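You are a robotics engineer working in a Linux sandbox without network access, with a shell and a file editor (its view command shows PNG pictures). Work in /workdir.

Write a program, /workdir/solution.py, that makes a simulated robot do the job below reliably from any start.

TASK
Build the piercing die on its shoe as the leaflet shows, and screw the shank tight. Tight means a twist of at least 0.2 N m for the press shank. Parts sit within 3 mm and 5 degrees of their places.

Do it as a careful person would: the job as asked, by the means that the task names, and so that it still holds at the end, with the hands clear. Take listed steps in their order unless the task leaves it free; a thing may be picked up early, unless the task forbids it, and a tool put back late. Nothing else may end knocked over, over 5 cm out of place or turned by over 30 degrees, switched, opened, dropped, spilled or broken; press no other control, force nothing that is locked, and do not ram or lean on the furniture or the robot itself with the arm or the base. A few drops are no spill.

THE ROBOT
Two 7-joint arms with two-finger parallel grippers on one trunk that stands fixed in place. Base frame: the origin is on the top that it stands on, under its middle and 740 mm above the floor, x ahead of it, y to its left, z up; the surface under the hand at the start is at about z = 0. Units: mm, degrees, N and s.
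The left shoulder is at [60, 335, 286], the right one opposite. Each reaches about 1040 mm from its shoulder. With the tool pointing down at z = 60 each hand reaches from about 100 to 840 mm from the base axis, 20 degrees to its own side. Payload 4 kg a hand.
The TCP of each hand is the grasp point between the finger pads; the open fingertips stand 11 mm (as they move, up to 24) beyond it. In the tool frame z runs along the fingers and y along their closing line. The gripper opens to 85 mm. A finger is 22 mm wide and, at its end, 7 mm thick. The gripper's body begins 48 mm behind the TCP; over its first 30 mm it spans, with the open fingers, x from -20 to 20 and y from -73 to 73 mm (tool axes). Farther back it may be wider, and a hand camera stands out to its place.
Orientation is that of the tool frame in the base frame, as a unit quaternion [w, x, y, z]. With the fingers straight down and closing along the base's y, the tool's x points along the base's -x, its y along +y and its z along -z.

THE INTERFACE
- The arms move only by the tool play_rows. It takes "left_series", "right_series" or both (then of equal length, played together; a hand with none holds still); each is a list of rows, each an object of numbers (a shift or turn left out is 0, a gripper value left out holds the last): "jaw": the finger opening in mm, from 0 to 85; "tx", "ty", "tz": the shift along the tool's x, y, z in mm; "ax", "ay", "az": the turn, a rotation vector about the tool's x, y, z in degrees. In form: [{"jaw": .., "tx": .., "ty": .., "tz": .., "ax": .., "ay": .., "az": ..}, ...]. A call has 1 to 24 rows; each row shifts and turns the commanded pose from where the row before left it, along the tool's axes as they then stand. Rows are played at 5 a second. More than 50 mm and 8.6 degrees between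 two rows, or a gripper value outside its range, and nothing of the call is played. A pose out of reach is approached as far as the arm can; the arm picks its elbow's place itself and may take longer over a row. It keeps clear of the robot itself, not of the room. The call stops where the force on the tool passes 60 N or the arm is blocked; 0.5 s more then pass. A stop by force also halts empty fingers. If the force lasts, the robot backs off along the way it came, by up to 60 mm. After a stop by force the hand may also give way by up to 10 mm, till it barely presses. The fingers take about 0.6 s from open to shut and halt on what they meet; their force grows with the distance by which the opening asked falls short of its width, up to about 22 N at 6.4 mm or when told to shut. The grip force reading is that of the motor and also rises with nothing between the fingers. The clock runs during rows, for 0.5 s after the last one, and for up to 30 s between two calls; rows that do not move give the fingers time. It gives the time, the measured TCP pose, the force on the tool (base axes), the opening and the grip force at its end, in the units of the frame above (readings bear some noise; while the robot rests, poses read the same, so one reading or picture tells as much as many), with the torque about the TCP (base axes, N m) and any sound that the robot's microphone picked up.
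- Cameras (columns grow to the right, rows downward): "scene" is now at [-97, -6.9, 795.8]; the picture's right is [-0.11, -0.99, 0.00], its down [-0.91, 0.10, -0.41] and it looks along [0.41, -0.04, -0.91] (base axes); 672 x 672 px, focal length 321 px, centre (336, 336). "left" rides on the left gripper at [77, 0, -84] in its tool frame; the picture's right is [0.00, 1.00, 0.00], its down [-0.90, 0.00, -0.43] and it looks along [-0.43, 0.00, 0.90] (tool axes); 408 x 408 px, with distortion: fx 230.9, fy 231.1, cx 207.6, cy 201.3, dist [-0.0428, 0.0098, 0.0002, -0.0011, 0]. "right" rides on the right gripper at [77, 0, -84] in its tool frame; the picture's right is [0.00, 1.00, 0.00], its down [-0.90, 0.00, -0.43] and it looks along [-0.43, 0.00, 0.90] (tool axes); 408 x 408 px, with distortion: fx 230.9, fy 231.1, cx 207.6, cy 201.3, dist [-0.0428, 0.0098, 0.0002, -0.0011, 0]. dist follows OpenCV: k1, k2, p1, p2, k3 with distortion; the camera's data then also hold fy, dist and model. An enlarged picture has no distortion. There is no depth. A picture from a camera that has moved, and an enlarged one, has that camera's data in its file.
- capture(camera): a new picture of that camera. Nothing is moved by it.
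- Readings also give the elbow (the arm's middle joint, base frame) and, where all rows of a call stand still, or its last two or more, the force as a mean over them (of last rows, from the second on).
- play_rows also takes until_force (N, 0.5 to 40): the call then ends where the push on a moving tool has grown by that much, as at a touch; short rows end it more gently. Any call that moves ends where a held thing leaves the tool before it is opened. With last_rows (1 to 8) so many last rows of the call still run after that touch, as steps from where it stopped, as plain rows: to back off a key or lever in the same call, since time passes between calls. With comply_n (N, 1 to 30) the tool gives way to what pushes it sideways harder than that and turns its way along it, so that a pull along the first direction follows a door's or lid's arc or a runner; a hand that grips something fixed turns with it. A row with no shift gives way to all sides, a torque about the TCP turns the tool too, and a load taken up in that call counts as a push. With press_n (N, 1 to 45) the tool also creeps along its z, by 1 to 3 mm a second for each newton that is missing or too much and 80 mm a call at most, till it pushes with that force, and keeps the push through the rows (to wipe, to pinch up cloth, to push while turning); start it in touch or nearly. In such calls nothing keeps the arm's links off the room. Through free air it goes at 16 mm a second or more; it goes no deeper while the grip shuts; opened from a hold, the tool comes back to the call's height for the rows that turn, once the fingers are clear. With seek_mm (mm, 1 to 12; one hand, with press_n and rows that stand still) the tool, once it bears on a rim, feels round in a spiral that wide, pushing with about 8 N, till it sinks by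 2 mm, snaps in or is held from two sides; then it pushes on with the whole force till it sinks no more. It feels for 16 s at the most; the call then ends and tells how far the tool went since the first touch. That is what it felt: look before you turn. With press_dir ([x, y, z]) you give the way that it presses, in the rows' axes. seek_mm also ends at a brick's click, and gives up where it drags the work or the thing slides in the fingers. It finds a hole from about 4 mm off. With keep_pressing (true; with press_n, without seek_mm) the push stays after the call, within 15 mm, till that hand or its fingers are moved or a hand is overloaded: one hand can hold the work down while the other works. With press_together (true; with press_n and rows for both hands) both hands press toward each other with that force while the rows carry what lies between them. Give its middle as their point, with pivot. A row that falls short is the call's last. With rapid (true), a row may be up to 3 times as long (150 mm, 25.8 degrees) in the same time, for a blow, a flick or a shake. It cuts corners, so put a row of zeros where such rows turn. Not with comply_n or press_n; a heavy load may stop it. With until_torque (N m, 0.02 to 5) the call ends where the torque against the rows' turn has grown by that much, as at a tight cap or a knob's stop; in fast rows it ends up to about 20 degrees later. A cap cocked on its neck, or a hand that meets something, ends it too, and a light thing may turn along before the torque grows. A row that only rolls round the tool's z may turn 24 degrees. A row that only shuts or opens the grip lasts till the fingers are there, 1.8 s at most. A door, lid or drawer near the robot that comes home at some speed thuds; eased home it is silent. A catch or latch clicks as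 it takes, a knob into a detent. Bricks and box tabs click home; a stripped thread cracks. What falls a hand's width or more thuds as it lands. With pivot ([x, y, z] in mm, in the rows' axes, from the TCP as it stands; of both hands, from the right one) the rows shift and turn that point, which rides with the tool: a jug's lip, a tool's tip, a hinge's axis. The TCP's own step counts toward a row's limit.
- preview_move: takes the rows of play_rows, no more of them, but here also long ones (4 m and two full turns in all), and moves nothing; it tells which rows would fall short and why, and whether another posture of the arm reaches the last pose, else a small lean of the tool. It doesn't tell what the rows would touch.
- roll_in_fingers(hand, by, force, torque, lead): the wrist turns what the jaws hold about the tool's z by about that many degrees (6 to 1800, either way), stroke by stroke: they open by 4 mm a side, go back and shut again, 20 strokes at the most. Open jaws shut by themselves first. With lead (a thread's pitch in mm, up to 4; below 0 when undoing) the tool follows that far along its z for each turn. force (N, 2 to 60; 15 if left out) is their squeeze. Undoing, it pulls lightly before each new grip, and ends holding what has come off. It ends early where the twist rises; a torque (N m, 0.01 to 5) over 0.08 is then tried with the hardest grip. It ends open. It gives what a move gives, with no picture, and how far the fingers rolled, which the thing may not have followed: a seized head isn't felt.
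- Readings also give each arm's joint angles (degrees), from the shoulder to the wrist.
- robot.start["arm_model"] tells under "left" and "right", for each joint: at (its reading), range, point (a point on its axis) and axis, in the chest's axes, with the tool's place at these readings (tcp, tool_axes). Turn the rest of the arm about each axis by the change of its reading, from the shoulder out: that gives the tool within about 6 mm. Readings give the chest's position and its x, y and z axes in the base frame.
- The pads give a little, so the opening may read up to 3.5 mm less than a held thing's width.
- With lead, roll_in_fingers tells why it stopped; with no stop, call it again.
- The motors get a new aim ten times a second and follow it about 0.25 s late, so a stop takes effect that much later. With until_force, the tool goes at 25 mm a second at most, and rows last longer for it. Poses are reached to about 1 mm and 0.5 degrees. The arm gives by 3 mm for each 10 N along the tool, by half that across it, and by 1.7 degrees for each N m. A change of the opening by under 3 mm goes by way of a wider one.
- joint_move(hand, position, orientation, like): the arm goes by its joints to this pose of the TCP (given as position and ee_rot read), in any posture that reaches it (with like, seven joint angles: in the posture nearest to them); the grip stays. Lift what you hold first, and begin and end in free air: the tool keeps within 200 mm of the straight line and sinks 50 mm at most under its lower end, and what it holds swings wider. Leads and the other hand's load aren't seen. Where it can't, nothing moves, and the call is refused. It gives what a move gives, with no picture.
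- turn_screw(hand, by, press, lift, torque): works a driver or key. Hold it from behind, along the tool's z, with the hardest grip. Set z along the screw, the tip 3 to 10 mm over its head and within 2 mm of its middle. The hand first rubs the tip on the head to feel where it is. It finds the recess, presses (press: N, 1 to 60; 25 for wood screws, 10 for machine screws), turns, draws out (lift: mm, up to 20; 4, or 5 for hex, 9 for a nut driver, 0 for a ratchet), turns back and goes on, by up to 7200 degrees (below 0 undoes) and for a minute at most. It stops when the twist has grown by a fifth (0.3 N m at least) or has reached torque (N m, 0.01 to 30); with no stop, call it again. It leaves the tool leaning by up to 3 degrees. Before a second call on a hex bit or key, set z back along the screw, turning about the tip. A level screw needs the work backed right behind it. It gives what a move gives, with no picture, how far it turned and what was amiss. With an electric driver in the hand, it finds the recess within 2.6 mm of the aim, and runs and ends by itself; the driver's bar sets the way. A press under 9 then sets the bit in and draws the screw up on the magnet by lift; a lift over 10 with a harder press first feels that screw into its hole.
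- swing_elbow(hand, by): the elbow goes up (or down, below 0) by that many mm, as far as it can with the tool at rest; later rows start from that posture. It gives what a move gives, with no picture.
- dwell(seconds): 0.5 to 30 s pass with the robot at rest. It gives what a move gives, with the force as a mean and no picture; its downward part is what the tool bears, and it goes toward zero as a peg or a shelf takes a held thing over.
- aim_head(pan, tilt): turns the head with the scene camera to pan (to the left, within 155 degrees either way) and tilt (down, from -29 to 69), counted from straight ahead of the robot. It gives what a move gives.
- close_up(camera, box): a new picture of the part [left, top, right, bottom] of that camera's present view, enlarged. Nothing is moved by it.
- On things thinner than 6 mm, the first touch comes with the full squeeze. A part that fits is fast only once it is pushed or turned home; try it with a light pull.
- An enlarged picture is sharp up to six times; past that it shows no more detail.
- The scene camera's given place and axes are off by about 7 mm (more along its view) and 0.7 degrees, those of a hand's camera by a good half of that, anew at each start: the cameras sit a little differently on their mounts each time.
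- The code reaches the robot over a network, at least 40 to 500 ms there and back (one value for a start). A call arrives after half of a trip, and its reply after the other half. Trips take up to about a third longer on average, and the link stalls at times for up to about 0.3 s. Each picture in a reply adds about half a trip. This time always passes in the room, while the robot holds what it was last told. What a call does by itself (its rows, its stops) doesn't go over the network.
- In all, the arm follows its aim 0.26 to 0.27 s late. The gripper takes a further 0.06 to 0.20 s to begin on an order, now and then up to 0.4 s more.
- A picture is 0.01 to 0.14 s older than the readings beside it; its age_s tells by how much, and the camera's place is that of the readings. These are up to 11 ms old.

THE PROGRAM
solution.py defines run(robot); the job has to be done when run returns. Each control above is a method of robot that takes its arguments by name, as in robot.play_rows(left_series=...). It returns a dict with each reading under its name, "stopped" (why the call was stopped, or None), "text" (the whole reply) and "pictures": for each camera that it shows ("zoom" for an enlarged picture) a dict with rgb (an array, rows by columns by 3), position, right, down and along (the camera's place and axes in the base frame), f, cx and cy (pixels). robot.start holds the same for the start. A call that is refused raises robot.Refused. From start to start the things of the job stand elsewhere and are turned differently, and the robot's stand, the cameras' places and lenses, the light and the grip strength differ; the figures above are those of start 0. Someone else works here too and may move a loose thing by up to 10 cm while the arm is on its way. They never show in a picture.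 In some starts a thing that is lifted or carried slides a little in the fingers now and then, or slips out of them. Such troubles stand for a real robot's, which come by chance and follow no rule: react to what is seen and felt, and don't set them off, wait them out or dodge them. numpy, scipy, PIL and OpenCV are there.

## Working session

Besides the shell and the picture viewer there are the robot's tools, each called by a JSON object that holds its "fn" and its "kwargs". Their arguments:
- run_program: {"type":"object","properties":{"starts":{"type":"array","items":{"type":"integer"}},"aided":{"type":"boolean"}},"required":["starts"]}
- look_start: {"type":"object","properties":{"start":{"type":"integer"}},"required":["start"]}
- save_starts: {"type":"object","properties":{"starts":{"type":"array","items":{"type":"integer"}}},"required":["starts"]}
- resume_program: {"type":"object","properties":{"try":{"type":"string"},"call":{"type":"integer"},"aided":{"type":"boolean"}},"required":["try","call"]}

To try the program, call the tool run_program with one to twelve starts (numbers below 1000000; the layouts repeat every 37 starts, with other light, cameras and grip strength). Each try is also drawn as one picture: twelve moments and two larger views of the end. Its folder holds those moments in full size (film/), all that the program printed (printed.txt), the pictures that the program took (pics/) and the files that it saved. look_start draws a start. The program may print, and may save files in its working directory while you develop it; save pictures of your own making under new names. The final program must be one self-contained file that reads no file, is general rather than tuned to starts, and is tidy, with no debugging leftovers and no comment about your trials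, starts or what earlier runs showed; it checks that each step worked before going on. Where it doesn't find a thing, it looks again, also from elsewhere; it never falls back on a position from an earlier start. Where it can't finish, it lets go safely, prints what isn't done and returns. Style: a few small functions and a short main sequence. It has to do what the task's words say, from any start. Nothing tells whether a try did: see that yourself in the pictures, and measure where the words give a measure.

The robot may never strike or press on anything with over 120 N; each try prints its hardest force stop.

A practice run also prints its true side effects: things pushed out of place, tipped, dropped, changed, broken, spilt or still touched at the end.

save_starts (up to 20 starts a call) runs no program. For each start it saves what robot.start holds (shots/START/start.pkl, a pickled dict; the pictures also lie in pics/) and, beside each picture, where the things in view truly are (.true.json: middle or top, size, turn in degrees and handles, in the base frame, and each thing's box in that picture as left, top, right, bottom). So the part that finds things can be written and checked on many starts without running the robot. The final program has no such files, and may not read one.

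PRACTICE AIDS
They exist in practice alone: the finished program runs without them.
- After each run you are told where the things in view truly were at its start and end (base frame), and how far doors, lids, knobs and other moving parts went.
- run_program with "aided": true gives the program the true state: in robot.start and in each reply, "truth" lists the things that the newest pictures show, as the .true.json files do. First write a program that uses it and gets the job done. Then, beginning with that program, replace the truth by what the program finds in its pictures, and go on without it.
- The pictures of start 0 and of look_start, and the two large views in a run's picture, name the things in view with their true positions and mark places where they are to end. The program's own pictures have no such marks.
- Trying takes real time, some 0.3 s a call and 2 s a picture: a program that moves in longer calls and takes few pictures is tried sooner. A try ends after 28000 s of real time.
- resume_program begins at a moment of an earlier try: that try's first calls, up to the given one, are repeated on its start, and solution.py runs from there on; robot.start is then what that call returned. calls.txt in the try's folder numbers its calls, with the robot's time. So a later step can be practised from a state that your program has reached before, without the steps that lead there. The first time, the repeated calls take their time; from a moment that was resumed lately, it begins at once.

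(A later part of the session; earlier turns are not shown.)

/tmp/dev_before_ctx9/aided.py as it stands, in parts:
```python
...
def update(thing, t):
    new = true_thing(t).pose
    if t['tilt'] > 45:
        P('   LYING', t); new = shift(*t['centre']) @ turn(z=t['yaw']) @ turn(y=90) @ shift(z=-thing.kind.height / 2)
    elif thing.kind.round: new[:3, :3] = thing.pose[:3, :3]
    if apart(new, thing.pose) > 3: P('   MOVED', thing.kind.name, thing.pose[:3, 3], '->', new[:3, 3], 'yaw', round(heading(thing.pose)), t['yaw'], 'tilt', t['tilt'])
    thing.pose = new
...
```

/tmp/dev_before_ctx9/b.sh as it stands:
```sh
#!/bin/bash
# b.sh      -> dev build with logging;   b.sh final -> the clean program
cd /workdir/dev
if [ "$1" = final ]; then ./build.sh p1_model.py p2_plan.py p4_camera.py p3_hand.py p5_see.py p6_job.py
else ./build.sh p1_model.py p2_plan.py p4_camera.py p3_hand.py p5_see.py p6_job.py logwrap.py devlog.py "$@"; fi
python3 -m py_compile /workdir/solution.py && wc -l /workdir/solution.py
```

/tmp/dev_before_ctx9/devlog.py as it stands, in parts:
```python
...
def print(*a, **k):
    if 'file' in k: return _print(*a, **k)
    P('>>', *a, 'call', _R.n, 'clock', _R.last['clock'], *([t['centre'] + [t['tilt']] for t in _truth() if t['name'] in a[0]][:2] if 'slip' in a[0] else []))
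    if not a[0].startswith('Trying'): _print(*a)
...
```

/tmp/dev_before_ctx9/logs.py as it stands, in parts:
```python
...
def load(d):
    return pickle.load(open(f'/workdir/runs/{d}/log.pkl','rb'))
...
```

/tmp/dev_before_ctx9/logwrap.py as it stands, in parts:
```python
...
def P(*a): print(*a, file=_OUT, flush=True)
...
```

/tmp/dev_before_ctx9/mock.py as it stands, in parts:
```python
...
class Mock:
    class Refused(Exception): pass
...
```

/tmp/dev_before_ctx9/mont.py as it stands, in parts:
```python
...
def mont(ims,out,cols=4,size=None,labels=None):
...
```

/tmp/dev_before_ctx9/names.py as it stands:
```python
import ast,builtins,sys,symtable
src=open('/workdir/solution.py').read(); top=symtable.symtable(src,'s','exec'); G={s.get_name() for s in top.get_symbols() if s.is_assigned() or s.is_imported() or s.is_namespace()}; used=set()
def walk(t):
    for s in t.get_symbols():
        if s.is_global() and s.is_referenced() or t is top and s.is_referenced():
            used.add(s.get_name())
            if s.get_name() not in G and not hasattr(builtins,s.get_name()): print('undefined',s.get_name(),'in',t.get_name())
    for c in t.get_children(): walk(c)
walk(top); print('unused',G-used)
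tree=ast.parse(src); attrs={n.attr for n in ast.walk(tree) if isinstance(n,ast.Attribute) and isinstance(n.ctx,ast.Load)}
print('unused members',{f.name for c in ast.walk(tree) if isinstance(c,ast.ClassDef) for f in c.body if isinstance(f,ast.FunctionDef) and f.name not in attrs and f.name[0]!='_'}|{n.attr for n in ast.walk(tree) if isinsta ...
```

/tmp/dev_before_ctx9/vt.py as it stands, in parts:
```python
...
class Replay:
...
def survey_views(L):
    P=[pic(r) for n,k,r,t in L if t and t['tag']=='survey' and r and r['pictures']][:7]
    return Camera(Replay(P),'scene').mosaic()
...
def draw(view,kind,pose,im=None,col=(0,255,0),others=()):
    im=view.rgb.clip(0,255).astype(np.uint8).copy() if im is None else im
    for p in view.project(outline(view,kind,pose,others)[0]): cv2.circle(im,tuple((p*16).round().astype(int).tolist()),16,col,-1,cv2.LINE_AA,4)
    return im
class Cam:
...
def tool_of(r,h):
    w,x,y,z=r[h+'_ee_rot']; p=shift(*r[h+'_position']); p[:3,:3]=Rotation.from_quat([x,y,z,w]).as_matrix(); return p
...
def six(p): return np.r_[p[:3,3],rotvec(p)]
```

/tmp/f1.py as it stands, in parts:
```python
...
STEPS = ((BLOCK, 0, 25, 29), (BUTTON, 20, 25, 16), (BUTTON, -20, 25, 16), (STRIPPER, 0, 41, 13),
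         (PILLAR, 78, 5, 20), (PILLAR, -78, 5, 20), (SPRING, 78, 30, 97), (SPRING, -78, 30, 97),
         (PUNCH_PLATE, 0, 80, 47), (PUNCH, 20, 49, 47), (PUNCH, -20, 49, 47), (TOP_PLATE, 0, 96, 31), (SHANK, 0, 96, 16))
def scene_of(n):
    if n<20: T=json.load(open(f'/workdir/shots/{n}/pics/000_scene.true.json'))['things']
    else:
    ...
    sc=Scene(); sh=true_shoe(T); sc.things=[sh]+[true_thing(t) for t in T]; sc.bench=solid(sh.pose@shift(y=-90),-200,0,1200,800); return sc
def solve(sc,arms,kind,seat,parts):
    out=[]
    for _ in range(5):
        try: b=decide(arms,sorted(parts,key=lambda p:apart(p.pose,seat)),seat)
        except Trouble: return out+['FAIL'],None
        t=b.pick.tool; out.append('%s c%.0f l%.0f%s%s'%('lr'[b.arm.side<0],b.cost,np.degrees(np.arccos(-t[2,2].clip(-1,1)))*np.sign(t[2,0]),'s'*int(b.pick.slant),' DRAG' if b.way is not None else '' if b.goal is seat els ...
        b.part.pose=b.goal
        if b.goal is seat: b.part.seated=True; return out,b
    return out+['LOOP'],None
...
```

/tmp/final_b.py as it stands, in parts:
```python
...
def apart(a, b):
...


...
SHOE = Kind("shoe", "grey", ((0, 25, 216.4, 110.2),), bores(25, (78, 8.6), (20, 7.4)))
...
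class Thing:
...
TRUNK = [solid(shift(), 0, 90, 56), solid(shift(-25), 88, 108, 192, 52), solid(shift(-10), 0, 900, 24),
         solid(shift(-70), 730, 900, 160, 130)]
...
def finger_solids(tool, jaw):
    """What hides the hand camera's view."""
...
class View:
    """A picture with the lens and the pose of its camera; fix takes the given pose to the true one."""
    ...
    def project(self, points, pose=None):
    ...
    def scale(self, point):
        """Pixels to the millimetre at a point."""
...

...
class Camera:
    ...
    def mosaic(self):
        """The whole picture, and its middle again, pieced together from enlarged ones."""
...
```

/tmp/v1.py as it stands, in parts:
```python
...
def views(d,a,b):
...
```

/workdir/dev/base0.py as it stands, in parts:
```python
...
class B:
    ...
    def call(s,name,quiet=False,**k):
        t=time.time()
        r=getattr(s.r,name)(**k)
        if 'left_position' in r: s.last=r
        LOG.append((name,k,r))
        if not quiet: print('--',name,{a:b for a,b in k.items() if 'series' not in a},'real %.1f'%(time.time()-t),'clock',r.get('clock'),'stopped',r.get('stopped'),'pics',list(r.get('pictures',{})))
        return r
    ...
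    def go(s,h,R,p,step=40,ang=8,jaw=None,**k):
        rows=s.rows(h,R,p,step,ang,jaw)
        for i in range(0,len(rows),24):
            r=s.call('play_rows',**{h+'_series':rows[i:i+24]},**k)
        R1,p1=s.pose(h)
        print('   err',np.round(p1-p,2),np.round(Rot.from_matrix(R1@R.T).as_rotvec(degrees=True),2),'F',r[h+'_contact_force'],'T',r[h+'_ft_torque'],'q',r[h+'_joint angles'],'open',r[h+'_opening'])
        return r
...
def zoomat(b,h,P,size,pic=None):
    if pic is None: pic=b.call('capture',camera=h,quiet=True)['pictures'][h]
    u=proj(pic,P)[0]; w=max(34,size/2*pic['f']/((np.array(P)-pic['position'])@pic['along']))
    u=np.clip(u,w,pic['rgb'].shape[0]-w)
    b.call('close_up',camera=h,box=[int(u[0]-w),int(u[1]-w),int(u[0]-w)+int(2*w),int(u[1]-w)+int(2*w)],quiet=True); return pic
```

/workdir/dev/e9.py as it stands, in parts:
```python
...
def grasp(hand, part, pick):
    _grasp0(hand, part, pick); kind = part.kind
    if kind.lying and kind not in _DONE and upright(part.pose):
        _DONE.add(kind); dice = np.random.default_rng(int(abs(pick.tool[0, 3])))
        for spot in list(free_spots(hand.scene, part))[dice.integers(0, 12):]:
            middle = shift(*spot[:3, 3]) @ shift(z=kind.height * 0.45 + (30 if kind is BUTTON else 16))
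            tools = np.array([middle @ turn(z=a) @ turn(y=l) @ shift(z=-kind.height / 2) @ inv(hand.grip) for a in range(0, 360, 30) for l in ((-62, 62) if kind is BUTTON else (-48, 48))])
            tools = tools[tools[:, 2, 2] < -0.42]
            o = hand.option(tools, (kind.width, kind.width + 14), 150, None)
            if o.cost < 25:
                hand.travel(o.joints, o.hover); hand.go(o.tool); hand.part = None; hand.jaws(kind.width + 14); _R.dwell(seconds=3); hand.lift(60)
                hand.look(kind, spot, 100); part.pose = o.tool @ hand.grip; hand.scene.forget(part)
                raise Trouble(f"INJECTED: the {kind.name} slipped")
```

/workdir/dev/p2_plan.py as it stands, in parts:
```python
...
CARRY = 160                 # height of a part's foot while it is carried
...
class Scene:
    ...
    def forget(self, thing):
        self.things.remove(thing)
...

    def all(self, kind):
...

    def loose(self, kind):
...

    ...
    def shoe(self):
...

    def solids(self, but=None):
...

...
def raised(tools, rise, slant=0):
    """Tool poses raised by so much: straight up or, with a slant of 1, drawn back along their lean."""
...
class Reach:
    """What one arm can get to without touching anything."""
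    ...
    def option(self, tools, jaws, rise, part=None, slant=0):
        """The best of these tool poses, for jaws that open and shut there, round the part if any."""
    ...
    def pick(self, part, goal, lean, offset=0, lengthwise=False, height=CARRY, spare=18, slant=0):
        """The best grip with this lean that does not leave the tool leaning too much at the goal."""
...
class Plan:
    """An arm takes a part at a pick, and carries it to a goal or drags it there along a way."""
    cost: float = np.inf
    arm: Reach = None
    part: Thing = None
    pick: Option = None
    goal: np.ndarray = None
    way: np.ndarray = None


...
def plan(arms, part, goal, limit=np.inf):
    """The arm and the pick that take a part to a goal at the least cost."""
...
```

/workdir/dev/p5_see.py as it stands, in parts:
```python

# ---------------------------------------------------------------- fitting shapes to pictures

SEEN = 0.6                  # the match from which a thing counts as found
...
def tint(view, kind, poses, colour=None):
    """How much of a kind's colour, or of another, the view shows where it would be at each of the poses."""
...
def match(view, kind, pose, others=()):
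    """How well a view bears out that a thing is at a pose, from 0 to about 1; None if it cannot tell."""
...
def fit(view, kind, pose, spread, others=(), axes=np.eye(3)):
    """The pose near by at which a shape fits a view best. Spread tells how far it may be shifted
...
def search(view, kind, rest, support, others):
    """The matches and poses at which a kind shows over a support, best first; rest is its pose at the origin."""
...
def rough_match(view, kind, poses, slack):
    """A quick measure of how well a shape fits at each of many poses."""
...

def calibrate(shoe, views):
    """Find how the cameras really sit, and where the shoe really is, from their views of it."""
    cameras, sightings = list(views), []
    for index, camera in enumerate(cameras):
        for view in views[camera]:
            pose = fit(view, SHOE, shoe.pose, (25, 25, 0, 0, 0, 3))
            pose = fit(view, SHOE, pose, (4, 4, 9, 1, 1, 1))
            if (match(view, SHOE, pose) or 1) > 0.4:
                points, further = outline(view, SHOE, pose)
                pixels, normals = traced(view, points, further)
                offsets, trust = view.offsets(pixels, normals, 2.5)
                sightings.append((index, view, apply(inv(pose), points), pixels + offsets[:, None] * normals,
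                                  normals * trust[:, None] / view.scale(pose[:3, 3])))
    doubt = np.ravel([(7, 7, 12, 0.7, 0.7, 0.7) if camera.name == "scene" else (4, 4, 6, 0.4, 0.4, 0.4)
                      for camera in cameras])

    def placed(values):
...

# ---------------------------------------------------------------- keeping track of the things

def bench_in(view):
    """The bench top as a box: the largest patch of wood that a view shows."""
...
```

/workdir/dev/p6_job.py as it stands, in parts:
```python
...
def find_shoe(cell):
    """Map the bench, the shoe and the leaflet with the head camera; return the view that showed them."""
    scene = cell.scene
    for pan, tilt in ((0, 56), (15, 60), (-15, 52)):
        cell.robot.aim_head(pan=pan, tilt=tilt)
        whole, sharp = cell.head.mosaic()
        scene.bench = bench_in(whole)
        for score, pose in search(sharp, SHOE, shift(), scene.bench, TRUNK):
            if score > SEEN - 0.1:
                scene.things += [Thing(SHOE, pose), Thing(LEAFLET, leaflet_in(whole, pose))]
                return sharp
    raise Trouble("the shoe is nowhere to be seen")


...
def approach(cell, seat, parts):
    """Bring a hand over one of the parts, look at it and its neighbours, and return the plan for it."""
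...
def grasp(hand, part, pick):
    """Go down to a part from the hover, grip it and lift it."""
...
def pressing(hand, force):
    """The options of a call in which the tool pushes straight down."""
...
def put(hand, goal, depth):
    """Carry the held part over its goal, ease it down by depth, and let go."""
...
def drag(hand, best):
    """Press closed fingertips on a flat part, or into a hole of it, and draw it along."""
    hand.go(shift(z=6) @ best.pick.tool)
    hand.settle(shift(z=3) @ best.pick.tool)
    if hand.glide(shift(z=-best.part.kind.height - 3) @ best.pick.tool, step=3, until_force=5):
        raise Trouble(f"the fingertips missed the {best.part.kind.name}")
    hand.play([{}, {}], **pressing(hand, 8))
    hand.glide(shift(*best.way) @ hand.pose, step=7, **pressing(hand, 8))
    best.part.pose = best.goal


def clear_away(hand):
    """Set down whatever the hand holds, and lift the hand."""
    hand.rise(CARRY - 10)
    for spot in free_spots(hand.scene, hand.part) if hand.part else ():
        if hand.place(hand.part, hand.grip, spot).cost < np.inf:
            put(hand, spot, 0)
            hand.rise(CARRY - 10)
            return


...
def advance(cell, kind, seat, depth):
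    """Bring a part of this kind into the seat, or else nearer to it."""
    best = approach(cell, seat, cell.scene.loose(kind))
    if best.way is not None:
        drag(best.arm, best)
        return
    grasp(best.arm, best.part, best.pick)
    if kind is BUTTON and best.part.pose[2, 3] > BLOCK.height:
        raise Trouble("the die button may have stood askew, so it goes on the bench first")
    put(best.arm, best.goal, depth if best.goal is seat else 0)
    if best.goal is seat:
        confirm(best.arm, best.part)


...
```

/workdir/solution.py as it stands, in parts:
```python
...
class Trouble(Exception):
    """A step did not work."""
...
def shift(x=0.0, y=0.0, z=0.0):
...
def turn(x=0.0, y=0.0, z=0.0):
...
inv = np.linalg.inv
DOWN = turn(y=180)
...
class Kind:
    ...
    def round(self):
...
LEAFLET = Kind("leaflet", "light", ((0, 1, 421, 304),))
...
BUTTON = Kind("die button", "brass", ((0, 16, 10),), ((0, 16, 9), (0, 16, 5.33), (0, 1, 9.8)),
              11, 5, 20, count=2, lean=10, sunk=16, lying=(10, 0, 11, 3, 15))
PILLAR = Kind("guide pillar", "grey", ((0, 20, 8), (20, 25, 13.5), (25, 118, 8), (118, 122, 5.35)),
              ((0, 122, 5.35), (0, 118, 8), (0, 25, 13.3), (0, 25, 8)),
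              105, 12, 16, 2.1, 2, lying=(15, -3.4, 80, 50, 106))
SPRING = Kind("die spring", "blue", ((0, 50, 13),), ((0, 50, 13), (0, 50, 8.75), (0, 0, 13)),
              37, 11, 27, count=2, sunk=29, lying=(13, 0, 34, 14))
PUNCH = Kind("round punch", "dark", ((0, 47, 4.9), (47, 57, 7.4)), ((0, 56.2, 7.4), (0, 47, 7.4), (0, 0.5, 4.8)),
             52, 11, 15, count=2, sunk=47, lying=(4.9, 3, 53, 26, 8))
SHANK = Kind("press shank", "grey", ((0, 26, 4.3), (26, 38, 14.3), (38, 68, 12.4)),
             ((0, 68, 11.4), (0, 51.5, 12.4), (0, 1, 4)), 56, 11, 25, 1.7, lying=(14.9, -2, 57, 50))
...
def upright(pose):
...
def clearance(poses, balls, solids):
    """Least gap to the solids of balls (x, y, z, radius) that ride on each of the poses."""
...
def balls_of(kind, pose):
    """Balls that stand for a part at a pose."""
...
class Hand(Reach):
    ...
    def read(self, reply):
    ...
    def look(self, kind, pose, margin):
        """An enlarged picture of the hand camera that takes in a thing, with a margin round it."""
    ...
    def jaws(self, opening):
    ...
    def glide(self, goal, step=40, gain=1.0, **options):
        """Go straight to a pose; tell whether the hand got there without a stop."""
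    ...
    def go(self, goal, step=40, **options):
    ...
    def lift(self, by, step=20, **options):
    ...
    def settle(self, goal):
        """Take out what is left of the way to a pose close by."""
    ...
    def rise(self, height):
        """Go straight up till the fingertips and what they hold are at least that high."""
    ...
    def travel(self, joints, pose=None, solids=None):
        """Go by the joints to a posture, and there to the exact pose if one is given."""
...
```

```bash
cd /workdir; export OMP_NUM_THREADS=1; python3 - <<'E'
p='dev/p6_job.py'; s=open(p).read()
s=s.replace('''def clear_away(hand):''','''def push(hand, best):
    """Lower closed fingertips behind a round part, and push it along."""
    hand.go(raised(best.pick.tool, 40))
    hand.settle(raised(best.pick.tool, 40))
    hand.go(best.pick.tool, step=6, until_force=6)
    hand.glide(shift(*best.way) @ best.pick.tool, step=6, until_force=6)


def clear_away(hand):''')
s=s.replace('''    hand.glide(shift(*best.way) @ hand.pose, step=7, **pressing(hand, 8))
    best.part.pose = best.goal
''','''    hand.glide(shift(*best.way) @ hand.pose, step=7, **pressing(hand, 8))
''')
s=s.replace('''        drag(best.arm, best)
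        return
''','''        (push if kind.round else drag)(best.arm, best)
        best.part.pose = best.goal
        return
''')
open(p,'w').write(s)
p='dev/p2_plan.py'; s=open(p).read()
s=s.replace("carries it to a goal or drags it there along a way","carries it to a goal or slides it there along a way")
open(p,'w').write(s)
E
sed -i 's/if _truth(): hand.look(best.part.kind, best.part.pose, 30); e, t = _near(best.part.kind, best.part.pose); P(.   dragged err., e, .yaw., round(heading(best.part.pose))/if _truth(): hand.look(best.part.kind, best.goal, 50); e, t = _near(best.part.kind, best.goal); P("   dragged err", e, "call", _R.n, "yaw", round(heading(best.goal))/; s/^_wrap(.drag., None, _drg)/_wrap("drag", None, _drg); _wrap("push", None, _drg)/' dev/devlog.py; grep -n "_drg" -A1 dev/devlog.py
cat > dev/e11.py <<'E'


# ---- practice experiment: lay round parts against the shoe, then let the job recover them
_adv0 = advance; _DONE = set()
def advance(cell, kind, seat, depth):
    sc = cell.scene
    if not _DONE:
        c = int(round(sc.shoe[1, 3], -1))
        _DONE.update({-140: (BUTTON, SPRING, PILLAR), 10: (PILLAR, SHANK, PUNCH), 90: (SPRING, SHANK, PUNCH)}.get(c, (SPRING, BUTTON, SHANK)))
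    if len(_DONE) == 5 and not kind.round: raise _R.Refused('test over')
    parts = [p for p in sc.loose(kind) if upright(p.pose)]
    if not kind.lying or kind in _DONE or not parts: return _adv0(cell, kind, seat, depth)
    _DONE.add(kind); side = -np.sign((inv(sc.shoe) @ sc.all(LEAFLET)[0].pose)[1, 3]); r = max(s[2] for s in kind.sections); B = balls_of(kind, np.eye(4))
    for gap, x, a in product((45, 60, 80), (0, 30, -30, 55, -55), (0, 180)):
        mid = sc.shoe @ shift(x, side * (55 + r + gap)); spot = mid @ turn(z=a) @ shift(-kind.height / 2) @ kind.on_its_side
        way = -side * sc.shoe[:3, 1]
        if min(clearance((shift(*way * d) @ spot)[None], B, sc.solids(but=parts[0]))[0] for d in (-40, -20, 0, gap - 20)) < 12: continue
        if plan(cell.hands, parts[0], spot, 22).arm: break
    else:
        P('no injection for', kind.name); return _adv0(cell, kind, seat, depth)
    b = approach(cell, spot, parts[:1]); h = b.arm; grasp(h, b.part, b.pick); put(h, spot, 0); h.rise(CARRY - 10); h.jaws(0)
    tools = np.array([mid @ shift(0, side * (r + 22), 4) @ turn(z=s) @ DOWN @ turn(y=l) @ shift(z=-24) for s in (90, -90) for l in (10, -10)])
    tools = tools[tools[:, :3, 2] @ way > 0]
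    o = h.option(tools, (0,), 130)
    if o.cost < np.inf:
        h.travel(o.joints, o.hover); h.go(o.tool, step=15); h.glide(shift(*way * (gap + 25)) @ o.tool, step=3, until_force=2.5); h.glide(shift(*way * -8) @ h.pose); h.lift(100); h.look(kind, shift(*way * gap) @ spot, 50)
    sc.forget(b.part)
    raise Trouble(f"INJECTED: the {kind.name} slipped")
E
dev/b.sh final; python3 dev/names.py; awk 'length>120' solution.py; dev/b.sh e11.py; timeout 300 python3 dev/mock.py 3 1500 | tail -30 | cut -c1-200
```

```text
54:def _drg(x, r, hand, best):
55-    if _truth(): hand.look(best.part.kind, best.goal, 50); e, t = _near(best.part.kind, best.goal); P("   dragged err", e, "call", _R.n, "yaw", round(heading(best.goal)), t and t['yaw'])
56:_wrap("drag", None, _drg); _wrap("push", None, _drg)
57-_print = print
1615 /workdir/solution.py
unused {'run'}
unused members set()
1742 /workdir/solution.py
Stopped: test over. Not done: top plate, press shank, tightening the shank
7
   locate 12 punch plate m 0 err [0. 0. 0.] call 243
plan punch plate r c2 [ 321. -339.   24.] lean -10  call 244
   locate 8 punch plate m 0 err [0. 0. 0.] call 246
   locate 4 punch plate m 0 err [0. 0. 0.] call 249
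   held m 0 moved [ 0. -0.  0.] tilt 0.0 err [ 0. -0.  0.] 0 call 253
   held m 0 moved [ 0. -0.  0.] tilt 0.0 err [ 0. -0.  0.] 0 call 256
   seated m 0 err [ 0. -0.  1.] 0 call 261
   locate 12 round punch m 0 err [ 0.   0.  -0.5] call 268
plan round punch r c11 [479.  -8.  63.] lean 50  call 269
   locate 8 round punch m 0 err [ 0.   0.  -0.5] call 271
   locate 4 round punch m 0 err [ 0.   0.  -0.5] call 274
   held m 0 moved [-0. -0.  0.] tilt 0.0 err [-0. -0.  0.] 0 call 278
   held m 0 moved [0. 0. 0.] tilt 87.0 err [-0. -0.  0.] 0 call 283
>> Trying again: INJECTED: the round punch slipped. call 297 clock 329 [282.59999999999997, -40.039058259494645, 11.580285986852129, 0] [414.0, 207.0, 29.0, 0]
FIND round punch call 298
  found; lacks [] call 306 clock 336
   locate 12 round punch m 0 err [ 0.   0.  -0.5] call 311
plan round punch r c3 [414. 207.  65.] lean -0  call 312
   locate 8 round punch m 0 err [ 0.   0.  -0.5] call 314
   locate 4 round punch m 0 err [ 0.   0.  -0.5] call 317
   held m 0 moved [0. 0. 0.] tilt 0.0 err [0. 0. 0.] 0 call 321
   held m 0 moved [0. 0. 0.] tilt 0.0 err [0. 0. 0.] 0 call 324
   seated m 0 err [ 0.   0.  -6.8] 0 call 329
>> Stopped: test over. Not done: top plate, press shank, tightening the shank call 330 clock 362
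```

{"fn": "run_program", "kwargs": {"starts": [32,71,72,73], "aided": true}}

```text
start 32: the program ran to its end; ended at 907 s after 474 calls; force stops 0; side effects: none; picture: runs/030_start32/film.png
truly, at the start (base frame, mm): guide pillar middle [400.0, 249.0, 74.0], turned -85.0 degrees; die button middle [206.0, -139.0, 8.0], turned 93.0 degrees; die spring middle [245.0, -266.0, 25.0], turned -36.0 degrees; round punch middle [332.0, 179.0, 6.0], turned 92.0 degrees; guide pillar middle [404.0, 204.0, 74.0], turned -85.0 degrees; die button middle [136.0, 159.0, 8.0], turned -80.0 degrees; die spring middle [517.0, -479.0, 25.0], turned -76.0 degrees; round punch middle [254.0, 85.0, 29.0], turned -121.0 degrees; die block middle [280.0, -10.0, 8.0], turned 179.0 degrees; stripper bridge middle [155.0, 9.0, 7.0], turned -87.0 degrees; punch plate middle [188.0, -476.0, 8.0], turned 122.0 degrees; top plate middle [374.0, -470.0, 8.0], turned -88.0 degrees; press shank middle [259.0, -94.0, 34.0], turned -170.0 degrees; leaflet middle [611.0, -54.0, 133.0], turned -93.0 degrees; pillar holder middle [405.0, 189.0, 17.0], turned -85.0 degrees; shank holder middle [475.0, -400.0, 17.0], turned -90.0 degrees
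truly, at the end (base frame, mm): guide pillar middle [390.0, -218.0, 66.0], turned -71.0 degrees; die spring middle [390.0, -61.0, 55.0], turned 30.0 degrees; round punch middle [390.0, -160.0, 78.0], turned -155.0 degrees; guide pillar middle [390.0, -62.0, 66.0], turned -71.0 degrees; die spring middle [389.0, -218.0, 55.0], turned -66.0 degrees; round punch middle [390.0, -120.0, 78.0], turned 177.0 degrees; die block middle [390.0, -140.0, 33.0], turned 90.0 degrees; stripper bridge middle [390.0, -140.0, 48.0], turned -90.0 degrees; punch plate middle [390.0, -140.0, 88.0], turned -90.0 degrees; top plate middle [390.0, -140.0, 104.0], turned -90.0 degrees; press shank middle [390.0, -140.0, 120.0], turned 161.0 degrees; leaflet middle [611.0, -54.0, 133.0], turned -93.0 degrees; shank holder middle [475.0, -400.0, 17.0], turned -90.0 degrees; pillar holder middle [405.0, 189.0, 17.0], turned -85.0 degrees
The die is built and its shank is tight.

start 71: the program ran to its end; ended at 420 s after 290 calls; force stops 0; side effects: none; picture: runs/030_start71/film.png
truly, at the start (base frame, mm): guide pillar middle [206.0, 151.0, 74.0], turned -17.0 degrees; die button middle [204.0, -32.0, 8.0], turned -116.0 degrees; die spring middle [318.0, -30.0, 25.0], turned -132.0 degrees; round punch middle [516.0, -250.0, 29.0], turned 120.0 degrees; guide pillar middle [249.0, 138.0, 74.0], turned -17.0 degrees; die button middle [708.0, -57.0, 8.0], turned -28.0 degrees; die spring middle [508.0, -17.0, 25.0], turned 6.0 degrees; round punch middle [462.0, -41.0, 29.0], turned -163.0 degrees; die block middle [440.0, 145.0, 8.0], turned -123.0 degrees; stripper bridge middle [614.0, -72.0, 7.0], turned 145.0 degrees; punch plate middle [934.0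, -120.0, 8.0], turned 143.0 degrees; top plate middle [863.0, 50.0, 8.0], turned 12.0 degrees; press shank middle [646.0, -163.0, 34.0], turned -68.0 degrees; leaflet middle [561.0, 319.0, 133.0], turned -1.0 degrees; pillar holder middle [264.0, 133.0, 17.0], turned -17.0 degrees
truly, at the end (base frame, mm): guide pillar middle [512.0, 90.0, 66.0], turned -77.0 degrees; die spring middle [512.0, 90.0, 55.0], turned -86.0 degrees; round punch middle [516.0, -250.0, 29.0], turned 120.0 degrees; guide pillar middle [668.0, 90.0, 66.0], turned -92.0 degrees; die spring middle [668.0, 89.0, 55.0], turned 46.0 degrees; round punch middle [462.0, -41.0, 29.0], turned -163.0 degrees; die block middle [590.0, 89.0, 33.0], turned 180.0 degrees; stripper bridge middle [590.0, 90.0, 48.0], turned -180.0 degrees; punch plate middle [934.0, -120.0, 8.0], turned 143.0 degrees; top plate middle [863.0, 50.0, 8.0], turned 12.0 degrees; press shank middle [646.0, -163.0, 34.0], turned -68.0 degrees; leaflet middle [561.0, 319.0, 133.0], turned -1.0 degrees; pillar holder middle [264.0, 133.0, 17.0], turned -17.0 degrees; shank holder middle [850.0, 175.0, 17.0], turned 0.0 degrees
Stopped: test over. Not done: punch plate, round punch, round punch, top plate, press shank, tightening the shank

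start 72: the program ran to its end; ended at 36 s after 26 calls; force stops 0; side effects: none; picture: runs/030_start72/film.png
truly, at the start (base frame, mm): guide pillar middle [414.0, 285.0, 74.0], turned -94.0 degrees; die button middle [194.0, 71.0, 8.0], turned -16.0 degrees; die spring middle [266.0, -128.0, 25.0], turned -157.0 degrees; round punch middle [433.0, -43.0, 29.0], turned 108.0 degrees; guide pillar middle [411.0, 240.0, 74.0], turned -94.0 degrees; die button middle [153.0, 37.0, 8.0], turned 110.0 degrees; die spring middle [260.0, 56.0, 25.0], turned 101.0 degrees; round punch middle [408.0, 64.0, 29.0], turned -117.0 degrees; die block middle [175.0, -89.0, 8.0], turned 8.0 degrees; stripper bridge middle [269.0, 168.0, 7.0], turned -81.0 degrees; punch plate middle [67.0, -192.0, 8.0], turned 168.0 degrees; top plate middle [334.0, -384.0, 8.0], turned -89.0 degrees; press shank middle [253.0, -358.0, 34.0], turned 147.0 degrees; leaflet middle [574.0, -90.0, 133.0], turned -90.0 degrees; pillar holder middle [410.0, 225.0, 17.0], turned -94.0 degrees; shank holder middle [425.0, -350.0, 17.0], turned -90.0 degrees
truly, at the end (base frame, mm): guide pillar middle [414.0, 285.0, 74.0], turned -94.0 degrees; die button middle [194.0, 71.0, 8.0], turned -16.0 degrees; die spring middle [266.0, -128.0, 25.0], turned -157.0 degrees; round punch middle [433.0, -43.0, 29.0], turned 108.0 degrees; guide pillar middle [411.0, 240.0, 74.0], turned -94.0 degrees; die button middle [153.0, 37.0, 8.0], turned 110.0 degrees; die spring middle [260.0, 56.0, 25.0], turned 101.0 degrees; round punch middle [408.0, 64.0, 29.0], turned -117.0 degrees; die block middle [175.0, -89.0, 8.0], turned 8.0 degrees; stripper bridge middle [269.0, 168.0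, 7.0], turned -81.0 degrees; punch plate middle [67.0, -192.0, 8.0], turned 168.0 degrees; top plate middle [334.0, -384.0, 8.0], turned -89.0 degrees; press shank middle [253.0, -358.0, 34.0], turned 147.0 degrees
Stopped: the shoe is nowhere to be seen. Not done: die block, die button, die button, stripper bridge, guide pillar, guide pillar, die spring, die spring, punch plate, round punch, round punch, top plate, press shank, tightening the shank

start 73: the program ran to its end; ended at 345 s after 286 calls; force stops 0; side effects: none; picture: runs/030_start73/film.png
truly, at the start (base frame, mm): guide pillar middle [456.0, 324.0, 74.0], turned -97.0 degrees; die button middle [337.0, -183.0, 8.0], turned -7.0 degrees; die spring middle [273.0, 223.0, 25.0], turned 142.0 degrees; round punch middle [559.0, 266.0, 29.0], turned -51.0 degrees; guide pillar middle [450.0, 280.0, 74.0], turned -97.0 degrees; die button middle [142.0, 218.0, 8.0], turned -115.0 degrees; die spring middle [281.0, -314.0, 25.0], turned 130.0 degrees; round punch middle [493.0, 432.0, 29.0], turned 121.0 degrees; die block middle [201.0, 61.0, 8.0], turned 16.0 degrees; stripper bridge middle [283.0, 329.0, 7.0], turned 34.0 degrees; punch plate middle [97.0, -190.0, 8.0], turned -4.0 degrees; top plate middle [367.0, -360.0, 8.0], turned 76.0 degrees; press shank middle [266.0, -224.0, 34.0], turned 138.0 degrees; pillar holder middle [448.0, 265.0, 17.0], turned -97.0 degrees; leaflet middle [624.0, 10.0, 133.0], turned -90.0 degrees; shank holder middle [475.0, -250.0, 17.0], turned -90.0 degrees
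truly, at the end (base frame, mm): guide pillar middle [390.0, -68.0, 66.0], turned -97.0 degrees; die button middle [390.0, 31.0, 33.0], turned 11.0 degrees; die spring middle [390.0, 89.0, 55.0], turned 104.0 degrees; round punch middle [559.0, 266.0, 29.0], turned -51.0 degrees; guide pillar middle [390.0, 88.0, 66.0], turned -112.0 degrees; die button middle [390.0, -10.0, 33.0], turned -141.0 degrees; die spring middle [389.0, -68.0, 55.0], turned 135.0 degrees; round punch middle [493.0, 432.0, 29.0], turned 121.0 degrees; die block middle [390.0, 10.0, 33.0], turned -90.0 degrees; stripper bridge middle [390.0, 10.0, 48.0], turned -90.0 degrees; punch plate middle [97.0, -190.0, 8.0], turned -4.0 degrees; top plate middle [367.0, -360.0, 8.0], turned 76.0 degrees; press shank middle [266.0, -224.0, 34.0], turned 138.0 degrees; leaflet middle [624.0, 10.0, 133.0], turned -90.0 degrees; shank holder middle [475.0, -250.0, 17.0], turned -90.0 degrees; pillar holder middle [448.0, 265.0, 17.0], turned -97.0 degrees
Stopped: test over. Not done: punch plate, round punch, round punch, top plate, press shank, tightening the shank
```

```bash
cd /workdir; export OMP_NUM_THREADS=1; for s in 32 71 73; do echo == $s; grep -v "^   held\|^   OFF\|^plan .* c[0-6] .*lean -\?[012]0\? *call" runs/030_start$s/out.txt | cut -c1-150 | tail -n +4; done
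cat > /tmp/s3.py <<'E'
src=open('/tmp/f1.py').read(); exec(src[:src.index("def solve")])
L=load('030_start72'); P=[pic(r) for n,k,r,t in L if r and r['pictures']]; sc=scene_of(35); ims=[]
for i in range(3):
    w,v=Camera(Replay(P[7*i:7*i+7]),'scene').mosaic(); b=bench_in(w); f=search(v,SHOE,shift(),b,TRUNK)
    p=fit(v,SHOE,sc.shoe,(25,25,0,0,0,3))
    print(b[0][:2,3],b[1],[(round(float(m),2),q[:2,3].round()) for m,q in f[:3]],'true fit',p[:2,3],match(v,SHOE,p),'tint %.2f'%tint(v,SHOE,p[None])[0],'dark %.2f'%tint(v,SHOE,p[None],'dark')[0],'wood %.2f'%tint(v,SHOE,p[None],'wood')[0],'rough',rough_match(v,SHOE,p[None],2.7*v.scale(p[:3,3])))
    x,y=v.project(p[:3,3]).astype(int); ims.append(draw(v,SHOE,p)[max(0,y-200):max(0,y-200)+400,x-300:x+300])
ims.append(cv2.resize(w.rgb,(600,400))); mont(ims,2,'/tmp/m.png')
E
python3 /tmp/s3.py
```

```text
== 32
   NEW punch plate [ 188.  -475.8    0. ] up err [0.  0.2 0. ] 0 call 236
plan die spring r c8 [ 249. -264.   50.] lean -20  call 238
>> Trying again: the punch plate is not where it was. call 297 clock 460.3
FIND punch plate call 298
   NEW punch plate [ 189.2 -569.3    0. ] up err [ 0.2 -0.3  0. ] 0 call 309
  found; lacks ['round punch'] call 309 clock 480.0
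FIND round punch call 335
  found; lacks [] call 343 clock 522.8
no injection for round punch
plan round punch r c10 [297. 178.  28.] lean 40  call 380
no injection for press shank
   stop 471 roll_in_fingers the twist at the wrist rose to the torque asked for
>> The die is built and its shank is tight. call 473 clock 905.2
== 71
plan die block r c13 [440. 145.  24.] lean -0  call 60
no injection for die button
no injection for guide pillar
>> Stopped: test over. Not done: punch plate, round punch, round punch, top plate, press shank, tightening the shank call 289 clock 418.6
== 73
no injection for die button
no injection for die spring
plan die spring l c7 [274. 222.  50.] lean -10  call 230
plan die spring r c7 [ 283. -314.   50.] lean -10  call 260
>> Stopped: test over. Not done: punch plate, round punch, round punch, top plate, press shank, tightening the shank call 285 clock 343.6
[280. -85.] [665. 410. 100.] [(0.46, array([346., -90.])), (0.35, array([536.,  16.])), (0.34, array([535., -90.]))] true fit [345.6 -89.5] 0.4621669656515128 tint 1.00 dark 0.71 wood 0.00 rough [0.7]
[280. -90.] [660. 410. 100.] [(0.46, array([347., -91.])), (0.34, array([537.,  13.])), (0.33, array([ 621., -161.]))] true fit [347.4 -91.5] 0.45961356086563593 tint 1.00 dark 0.75 wood 0.00 rough [0.8]
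[275. -80.] [415. 660. 100.] [(0.45, array([344., -88.])), (0.35, array([534.,  19.])), (0.34, array([ 578., -144.]))] true fit [344.  -88.3] 0.45439593163175135 tint 1.00 dark 0.76 wood 0.00 rough [0.7]
```

View /tmp/m.png

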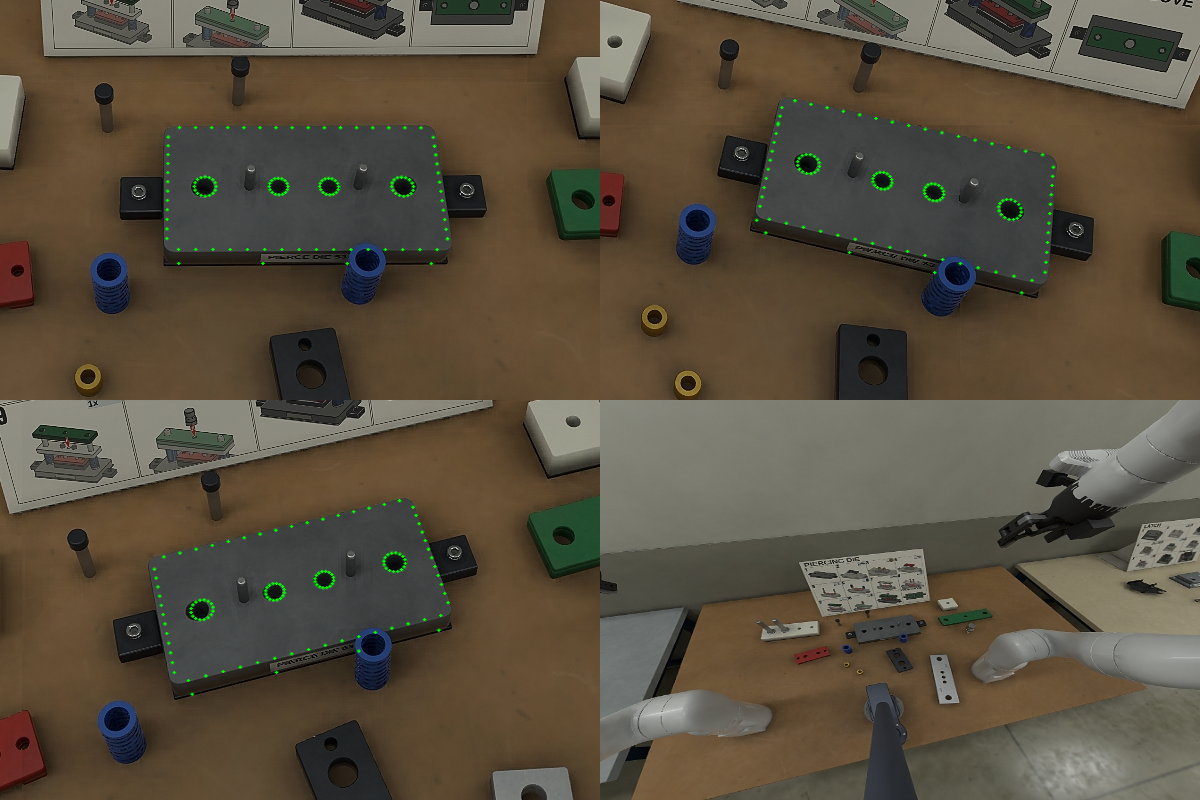

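```bash
cd /workdir; export OMP_NUM_THREADS=1; cp dev/p5_see.py /tmp/p5_old.py; python3 - <<'E'
p='dev/p5_see.py'; s=open(p).read()
s=s.replace('''def calibrate(shoe, views):''','''def seeming_shoe(view, pose):
    """The match of the shoe near a pose, and where it seems to be to a camera that is not yet calibrated."""
    pose = fit(view, SHOE, pose, (25, 25, 0, 0, 0, 3))
    axes = np.linalg.svd((pose - view.pose)[:3, 3:])[0]     # the first of them is the line of sight
    pose = fit(view, SHOE, pose, (5 + apart(pose, view.pose) / 18, 4, 4, 1, 1, 1), axes=axes)
    return match(view, SHOE, pose), pose


def calibrate(shoe, views):''')
s=s.replace('''            pose = fit(view, SHOE, shoe.pose, (25, 25, 0, 0, 0, 3))
            pose = fit(view, SHOE, pose, (4, 4, 9, 1, 1, 1))
            if (match(view, SHOE, pose) or 1) > 0.4:
''','''            score, pose = seeming_shoe(view, shoe.pose)
            if score is None or score > 0.4:
''')
open(p,'w').write(s)
p='dev/p6_job.py'; s=open(p).read()
s=s.replace('''        for score, pose in search(sharp, SHOE, shift(), scene.bench, TRUNK):
            if score > SEEN - 0.1:
''','''        for _, pose in search(sharp, SHOE, shift(), scene.bench, TRUNK):
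            if (seeming_shoe(sharp, pose)[0] or 0) > SEEN:
''')
open(p,'w').write(s)
E
cat > /tmp/s4.py <<'E'
src=open('/tmp/f1.py').read(); exec(src[:src.index("def solve")])
import glob,os
newc=calibrate; o=open('/tmp/p5_old.py').read(); exec(o[o.index('def calibrate'):o.index('# ---------------------------------------------------------------- keeping')]); oldc=calibrate
D=[os.path.basename(os.path.dirname(f)) for f in sorted(glob.glob('/workdir/runs/*/log.pkl'))]; D=[d for d in D if d>='015' and d[:3] not in('021','022')][::-1][int(sys.argv[1])::2]
for d in D:
    L=load(d)[:70]; sc=scene_of(int(d[9:])%37); w,v=survey_views(L); f=search(v,SHOE,shift(),bench_in(w),TRUNK); S=[seeming_shoe(v,p)[0] or 0 for m,p in f]; out=[]; ms=[]
    for cal in (oldc,newc):
        shoe=Thing(SHOE,f[0][1]); cams={n:Cam(n) for n in('left','right','scene')}; views={cams['scene']:[v]}
        for n,k,r,t in L:
            if r and 'left_position' in r: last=r
            if t and t['tag']=='shoe' and n=='close_up': h=k['camera']; views.setdefault(cams[h],[]).append(View(pic(r),np.eye(4),finger_solids(tool_of(last,h),last[h+'_opening'])))
        if cal is newc: ms=[seeming_shoe(x,shoe.pose)[0] or 9 for c in list(views)[1:] for x in views[c]]
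        cal(shoe,views); out.append((shoe.pose,[six(c.fix) for c in cams.values()]))
    v.pose=v.given@cams['scene'].fix
    print(d,'%.2f>%.2f false %.2f after %.2f hand min %.2f'%(f[0][0],S[0],max(S[1:]+[0]),match(v,SHOE,shoe.pose),min(ms+[9])),'shoe d %.2f'%apart(out[0][0],out[1][0]),'z',np.array([[x[2] for x in o[1]] for o in out]).T.ravel(),flush=True)
E
(timeout 560 python3 /tmp/s4.py 1 > /tmp/o7.txt 2>&1 &) ; timeout 560 python3 /tmp/s4.py 0; sleep 8; cat /tmp/o7.txt
```

```text
030_start73 0.79>0.93 false 0.37 after 0.93 hand min 0.72 shoe d 0.01 z [ -2.4  -2.4 -13.4 -13.5  -4.3  -4.3]
030_start71 0.87>0.90 false 0.37 after 0.89 hand min 0.88 shoe d 0.00 z [ -2.3  -2.3   5.3   5.3 -10.   -9.9]
028_start47 0.80>0.86 false 0.35 after 0.86 hand min 0.87 shoe d 0.00 z [ -1.9  -1.9 -10.3 -10.3  -3.1  -2.5]
026_start96 0.77>0.83 false 0.43 after 0.83 hand min 0.87 shoe d 0.00 z [  1.7   1.7   1.    1.  -10.3  -9.7]
026_start81 0.81>0.90 false 0.44 after 0.90 hand min 0.88 shoe d 0.00 z [  1.7   1.7  -5.3  -5.3 -14.8 -14.8]
026_start58 0.92>0.95 false 0.44 after 0.95 hand min 0.89 shoe d 0.00 z [ 0.5  0.6  4.7  4.7 -5.3 -5.4]
025_start58 0.93>0.95 false 0.45 after 0.95 hand min 0.89 shoe d 0.00 z [ 0.7  0.7  4.5  4.5 -6.  -6.1]
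025_start38 0.88>0.93 false 0.35 after 0.93 hand min 0.88 shoe d 0.00 z [0.6 0.6 6.5 6.5 4.5 4.5]
024_start52 0.94>0.96 false 0.36 after 0.96 hand min 0.88 shoe d 0.00 z [-5.  -5.   6.   6.   8.7  8.6]
024_start40 0.81>0.90 false 0.37 after 0.90 hand min 0.89 shoe d 0.00 z [-1.3 -1.3 -5.4 -5.4 -5.3 -5.4]
023_start61 0.95>0.96 false 0.40 after 0.96 hand min 0.87 shoe d 0.00 z [ 2.1  2.1 -1.3 -1.3 -6.3 -6.1]
023_start59 0.83>0.84 false 0.43 after 0.84 hand min 0.88 shoe d 0.00 z [-4.6 -4.6 -0.1 -0.1 -1.3 -1.4]
023_start54 0.75>0.89 false 0.36 after 0.89 hand min 0.86 shoe d 0.00 z [ -2.4  -2.4  -8.9  -8.9 -13.1 -12.9]
017_start45 0.75>0.87 false 0.41 after 0.88 hand min 0.90 shoe d 0.00 z [ 7.   7.   3.2  3.2 -7.2 -7. ]
017_start41 0.86>0.90 false 0.34 after 0.90 hand min 0.88 shoe d 0.00 z [-4.4 -4.4 -2.  -2.  -2.5 -2.4]
016_start56 0.92>0.92 false 0.36 after 0.92 hand min 0.83 shoe d 0.00 z [ 9.4  9.5 -7.9 -7.9  0.1  0.1]
016_start45 0.76>0.87 false 0.42 after 0.88 hand min 0.90 shoe d 0.00 z [ 7.   7.   3.2  3.2 -6.9 -7. ]
016_start41 0.86>0.90 false 0.34 after 0.90 hand min 0.88 shoe d 0.00 z [-4.5 -4.5 -2.  -2.  -2.5 -2.4]
015_start54 0.72>0.87 false 0.43 after 0.87 hand min 0.86 shoe d 0.00 z [ -2.3  -2.3  -9.2  -9.2 -13.1 -13.1]
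015_start50 0.70>0.89 false 0.42 after 0.89 hand min 0.89 shoe d 0.00 z [ -6.7  -6.7   0.5   0.5 -14.1 -15.9]
015_start39 0.83>0.91 false 0.35 after 0.91 hand min 0.83 shoe d 0.00 z [-2.3 -2.3  1.4  1.4 -9.4 -9.6]
030_start72 0.46>0.89 false 0.36 after 0.90 hand min 9.00 shoe d 0.66 z [ 0.   0.   0.   0.  21.4 21. ]
030_start32 0.79>0.92 false 0.37 after 0.92 hand min 0.88 shoe d 0.00 z [ -6.7  -6.7   0.6   0.6 -14.4 -15.2]
028_start28 0.86>0.96 false 0.40 after 0.97 hand min 0.89 shoe d 0.00 z [ -6.2  -6.2   0.6   0.6 -18.8 -19.2]
026_start88 0.73>0.90 false 0.32 after 0.90 hand min 0.89 shoe d 0.00 z [-0.7 -0.7  5.4  5.4 -1.7 -1.8]
026_start76 0.75>0.90 false 0.36 after 0.90 hand min 0.82 shoe d 0.00 z [-2.5 -2.5  3.   3.  -9.5 -9.7]
025_start62 0.92>0.92 false 0.34 after 0.92 hand min 0.88 shoe d 0.00 z [ 1.3  1.3  3.4  3.4 -3.6 -3.6]
025_start46 0.65>0.91 false 0.36 after 0.92 hand min 0.88 shoe d 0.00 z [-5.9 -5.9 -7.7 -7.7 11.4 12.2]
024_start53 0.61>0.89 false 0.38 after 0.89 hand min 0.89 shoe d 0.00 z [  2.5   2.5  -3.   -3.  -13.3 -13.2]
024_start42 0.79>0.92 false 0.35 after 0.92 hand min 0.86 shoe d 0.00 z [ 3.4  3.4 -8.5 -8.5 10.8 10.7]
024_start38 0.87>0.92 false 0.36 after 0.92 hand min 0.88 shoe d 0.00 z [0.9 0.9 6.6 6.6 4.4 4.4]
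023_start60 0.91>0.91 false 0.38 after 0.93 hand min 0.91 shoe d 0.00 z [  6.5   6.5  -5.   -5.  -10.4 -10.3]
023_start55 0.52>0.91 false 0.36 after 0.92 hand min 0.87 shoe d 0.00 z [ -9.4  -9.4   0.    0.  -13.8 -14.3]
017_start49 0.89>0.91 false 0.40 after 0.91 hand min 0.78 shoe d 0.00 z [-1.1 -1.1  5.   5.  -5.7 -5.8]
017_start43 0.55>0.89 false 0.89 after 0.89 hand min 0.89 shoe d 0.00 z [ -5.4  -5.4   9.    9.  -10.1 -11. ]
017_start37 0.63>0.91 false 0.36 after 0.92 hand min 0.90 shoe d 0.00 z [ 1.   1.   3.3  3.3 -9.9 -9.8]
016_start49 0.89>0.91 false 0.40 after 0.91 hand min 0.78 shoe d 0.00 z [-1.  -1.   5.   5.  -5.9 -5.9]
016_start43 0.57>0.88 false 0.39 after 0.88 hand min 0.88 shoe d 0.00 z [ -5.4  -5.4   8.9   8.9  -9.3 -10.7]
016_start37 0.62>0.92 false 0.36 after 0.93 hand min 0.89 shoe d 0.00 z [  1.3   1.3   3.4   3.4 -10.  -10. ]
015_start51 0.80>0.89 false 0.89 after 0.90 hand min 0.83 shoe d 0.00 z [-2.9 -2.9 -0.7 -0.7 -0.9  0. ]
015_start48 0.88>0.90 false 0.90 after 0.90 hand min 0.88 shoe d 0.00 z [ 4.1  4.1  0.1  0.1 -8.2 -8.4]
```

```bash
cd /workdir; export OMP_NUM_THREADS=1
cat > /tmp/f8.py <<'E'
src=open('/tmp/f1.py').read(); exec(src[:src.index("def solve")])
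for n in map(int,sys.argv[1:]):
  res=[]
  for i in (2,5,7,10,12):
    sc=scene_of(n); kind=STEPS[i][0]; arms=[Reach(1,sc),Reach(-1,sc)]
    for k,x2,z2,_ in STEPS[:i]:
        if sc.loose(k): p=sc.loose(k)[0]; p.pose=sc.shoe@shift(x2,0,z2); p.seated=True
    parts=sc.loose(kind)
    if not parts: continue
    side = -np.sign((inv(sc.shoe) @ sc.all(LEAFLET)[0].pose)[1, 3]); r = max(s[2] for s in kind.sections); B = balls_of(kind, np.eye(4)); c=[]
    for gap, x, a in product((45, 70), (0, 45, -45), (0, 180)):
        mid = sc.shoe @ shift(x, side * (55 + r + gap)); spot = mid @ turn(z=a) @ shift(-kind.height / 2) @ kind.on_its_side
        way = -side * sc.shoe[:3, 1]
        if min(clearance((shift(*way * d) @ spot)[None], B, sc.solids(but=parts[0]))[0] for d in (-40, -20, 0, gap - 20)) < 12: continue
        c.append(plan(arms, parts[0], spot, 30).cost)
        if c[-1]<30: break
    res.append('%s %d:%.0f'%(kind.name[-6:],len(c),min(c+[999])))
  print(n,sc.shoe[:2,3],res,flush=True)
E
(timeout 300 python3 /tmp/f8.py 0 1 2 3 4 5 6 > /tmp/o7.txt 2>&1 &) ; timeout 300 python3 /tmp/f8.py 36 34 9 10 11 12 13; sleep 5; cat /tmp/o7.txt
```

```text
36 [390.  10.] ['button 12:999', 'pillar 1:12', 'spring 4:11', ' punch 12:999', ' shank 2:15']
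34 [590.  90.] ['button 0:999', 'pillar 4:999', 'spring 4:17', ' punch 2:15', ' shank 2:18']
9 [390. -90.] ['button 0:999', 'pillar 0:999', 'spring 4:999', ' punch 4:999', ' shank 12:999']
10 [590.  90.] ['button 6:999', 'pillar 0:999', 'spring 4:999', ' punch 12:19', ' shank 12:999']
11 [540.  90.] ['button 4:999', 'pillar 0:999', 'spring 0:999', ' punch 4:999', ' shank 12:999']
12 [510. -90.] ['button 8:999', 'pillar 0:999', 'spring 8:999', ' punch 8:999', ' shank 1:14']
13 [590.  90.] ['button 4:999', 'pillar 0:999', 'spring 4:999', ' punch 2:17', ' shank 12:999']
0 [390. -40.] ['button 0:999', 'pillar 4:999', 'spring 6:999', ' punch 2:15', ' shank 2:13']
1 [390.  10.] ['button 8:999', 'pillar 0:999', 'spring 8:999', ' punch 12:999', ' shank 12:999']
2 [390.  10.] ['button 2:999', 'pillar 3:999', 'spring 2:18', ' punch 12:999', ' shank 12:999']
3 [390. -40.] ['button 2:10', 'pillar 4:999', 'spring 8:999', ' punch 8:999', ' shank 12:999']
4 [590.  90.] ['button 4:999', 'pillar 0:999', 'spring 4:999', ' punch 4:999', ' shank 2:11']
5 [390. -90.] ['button 2:999', 'pillar 0:999', 'spring 12:999', ' punch 12:999', ' shank 12:999']
```

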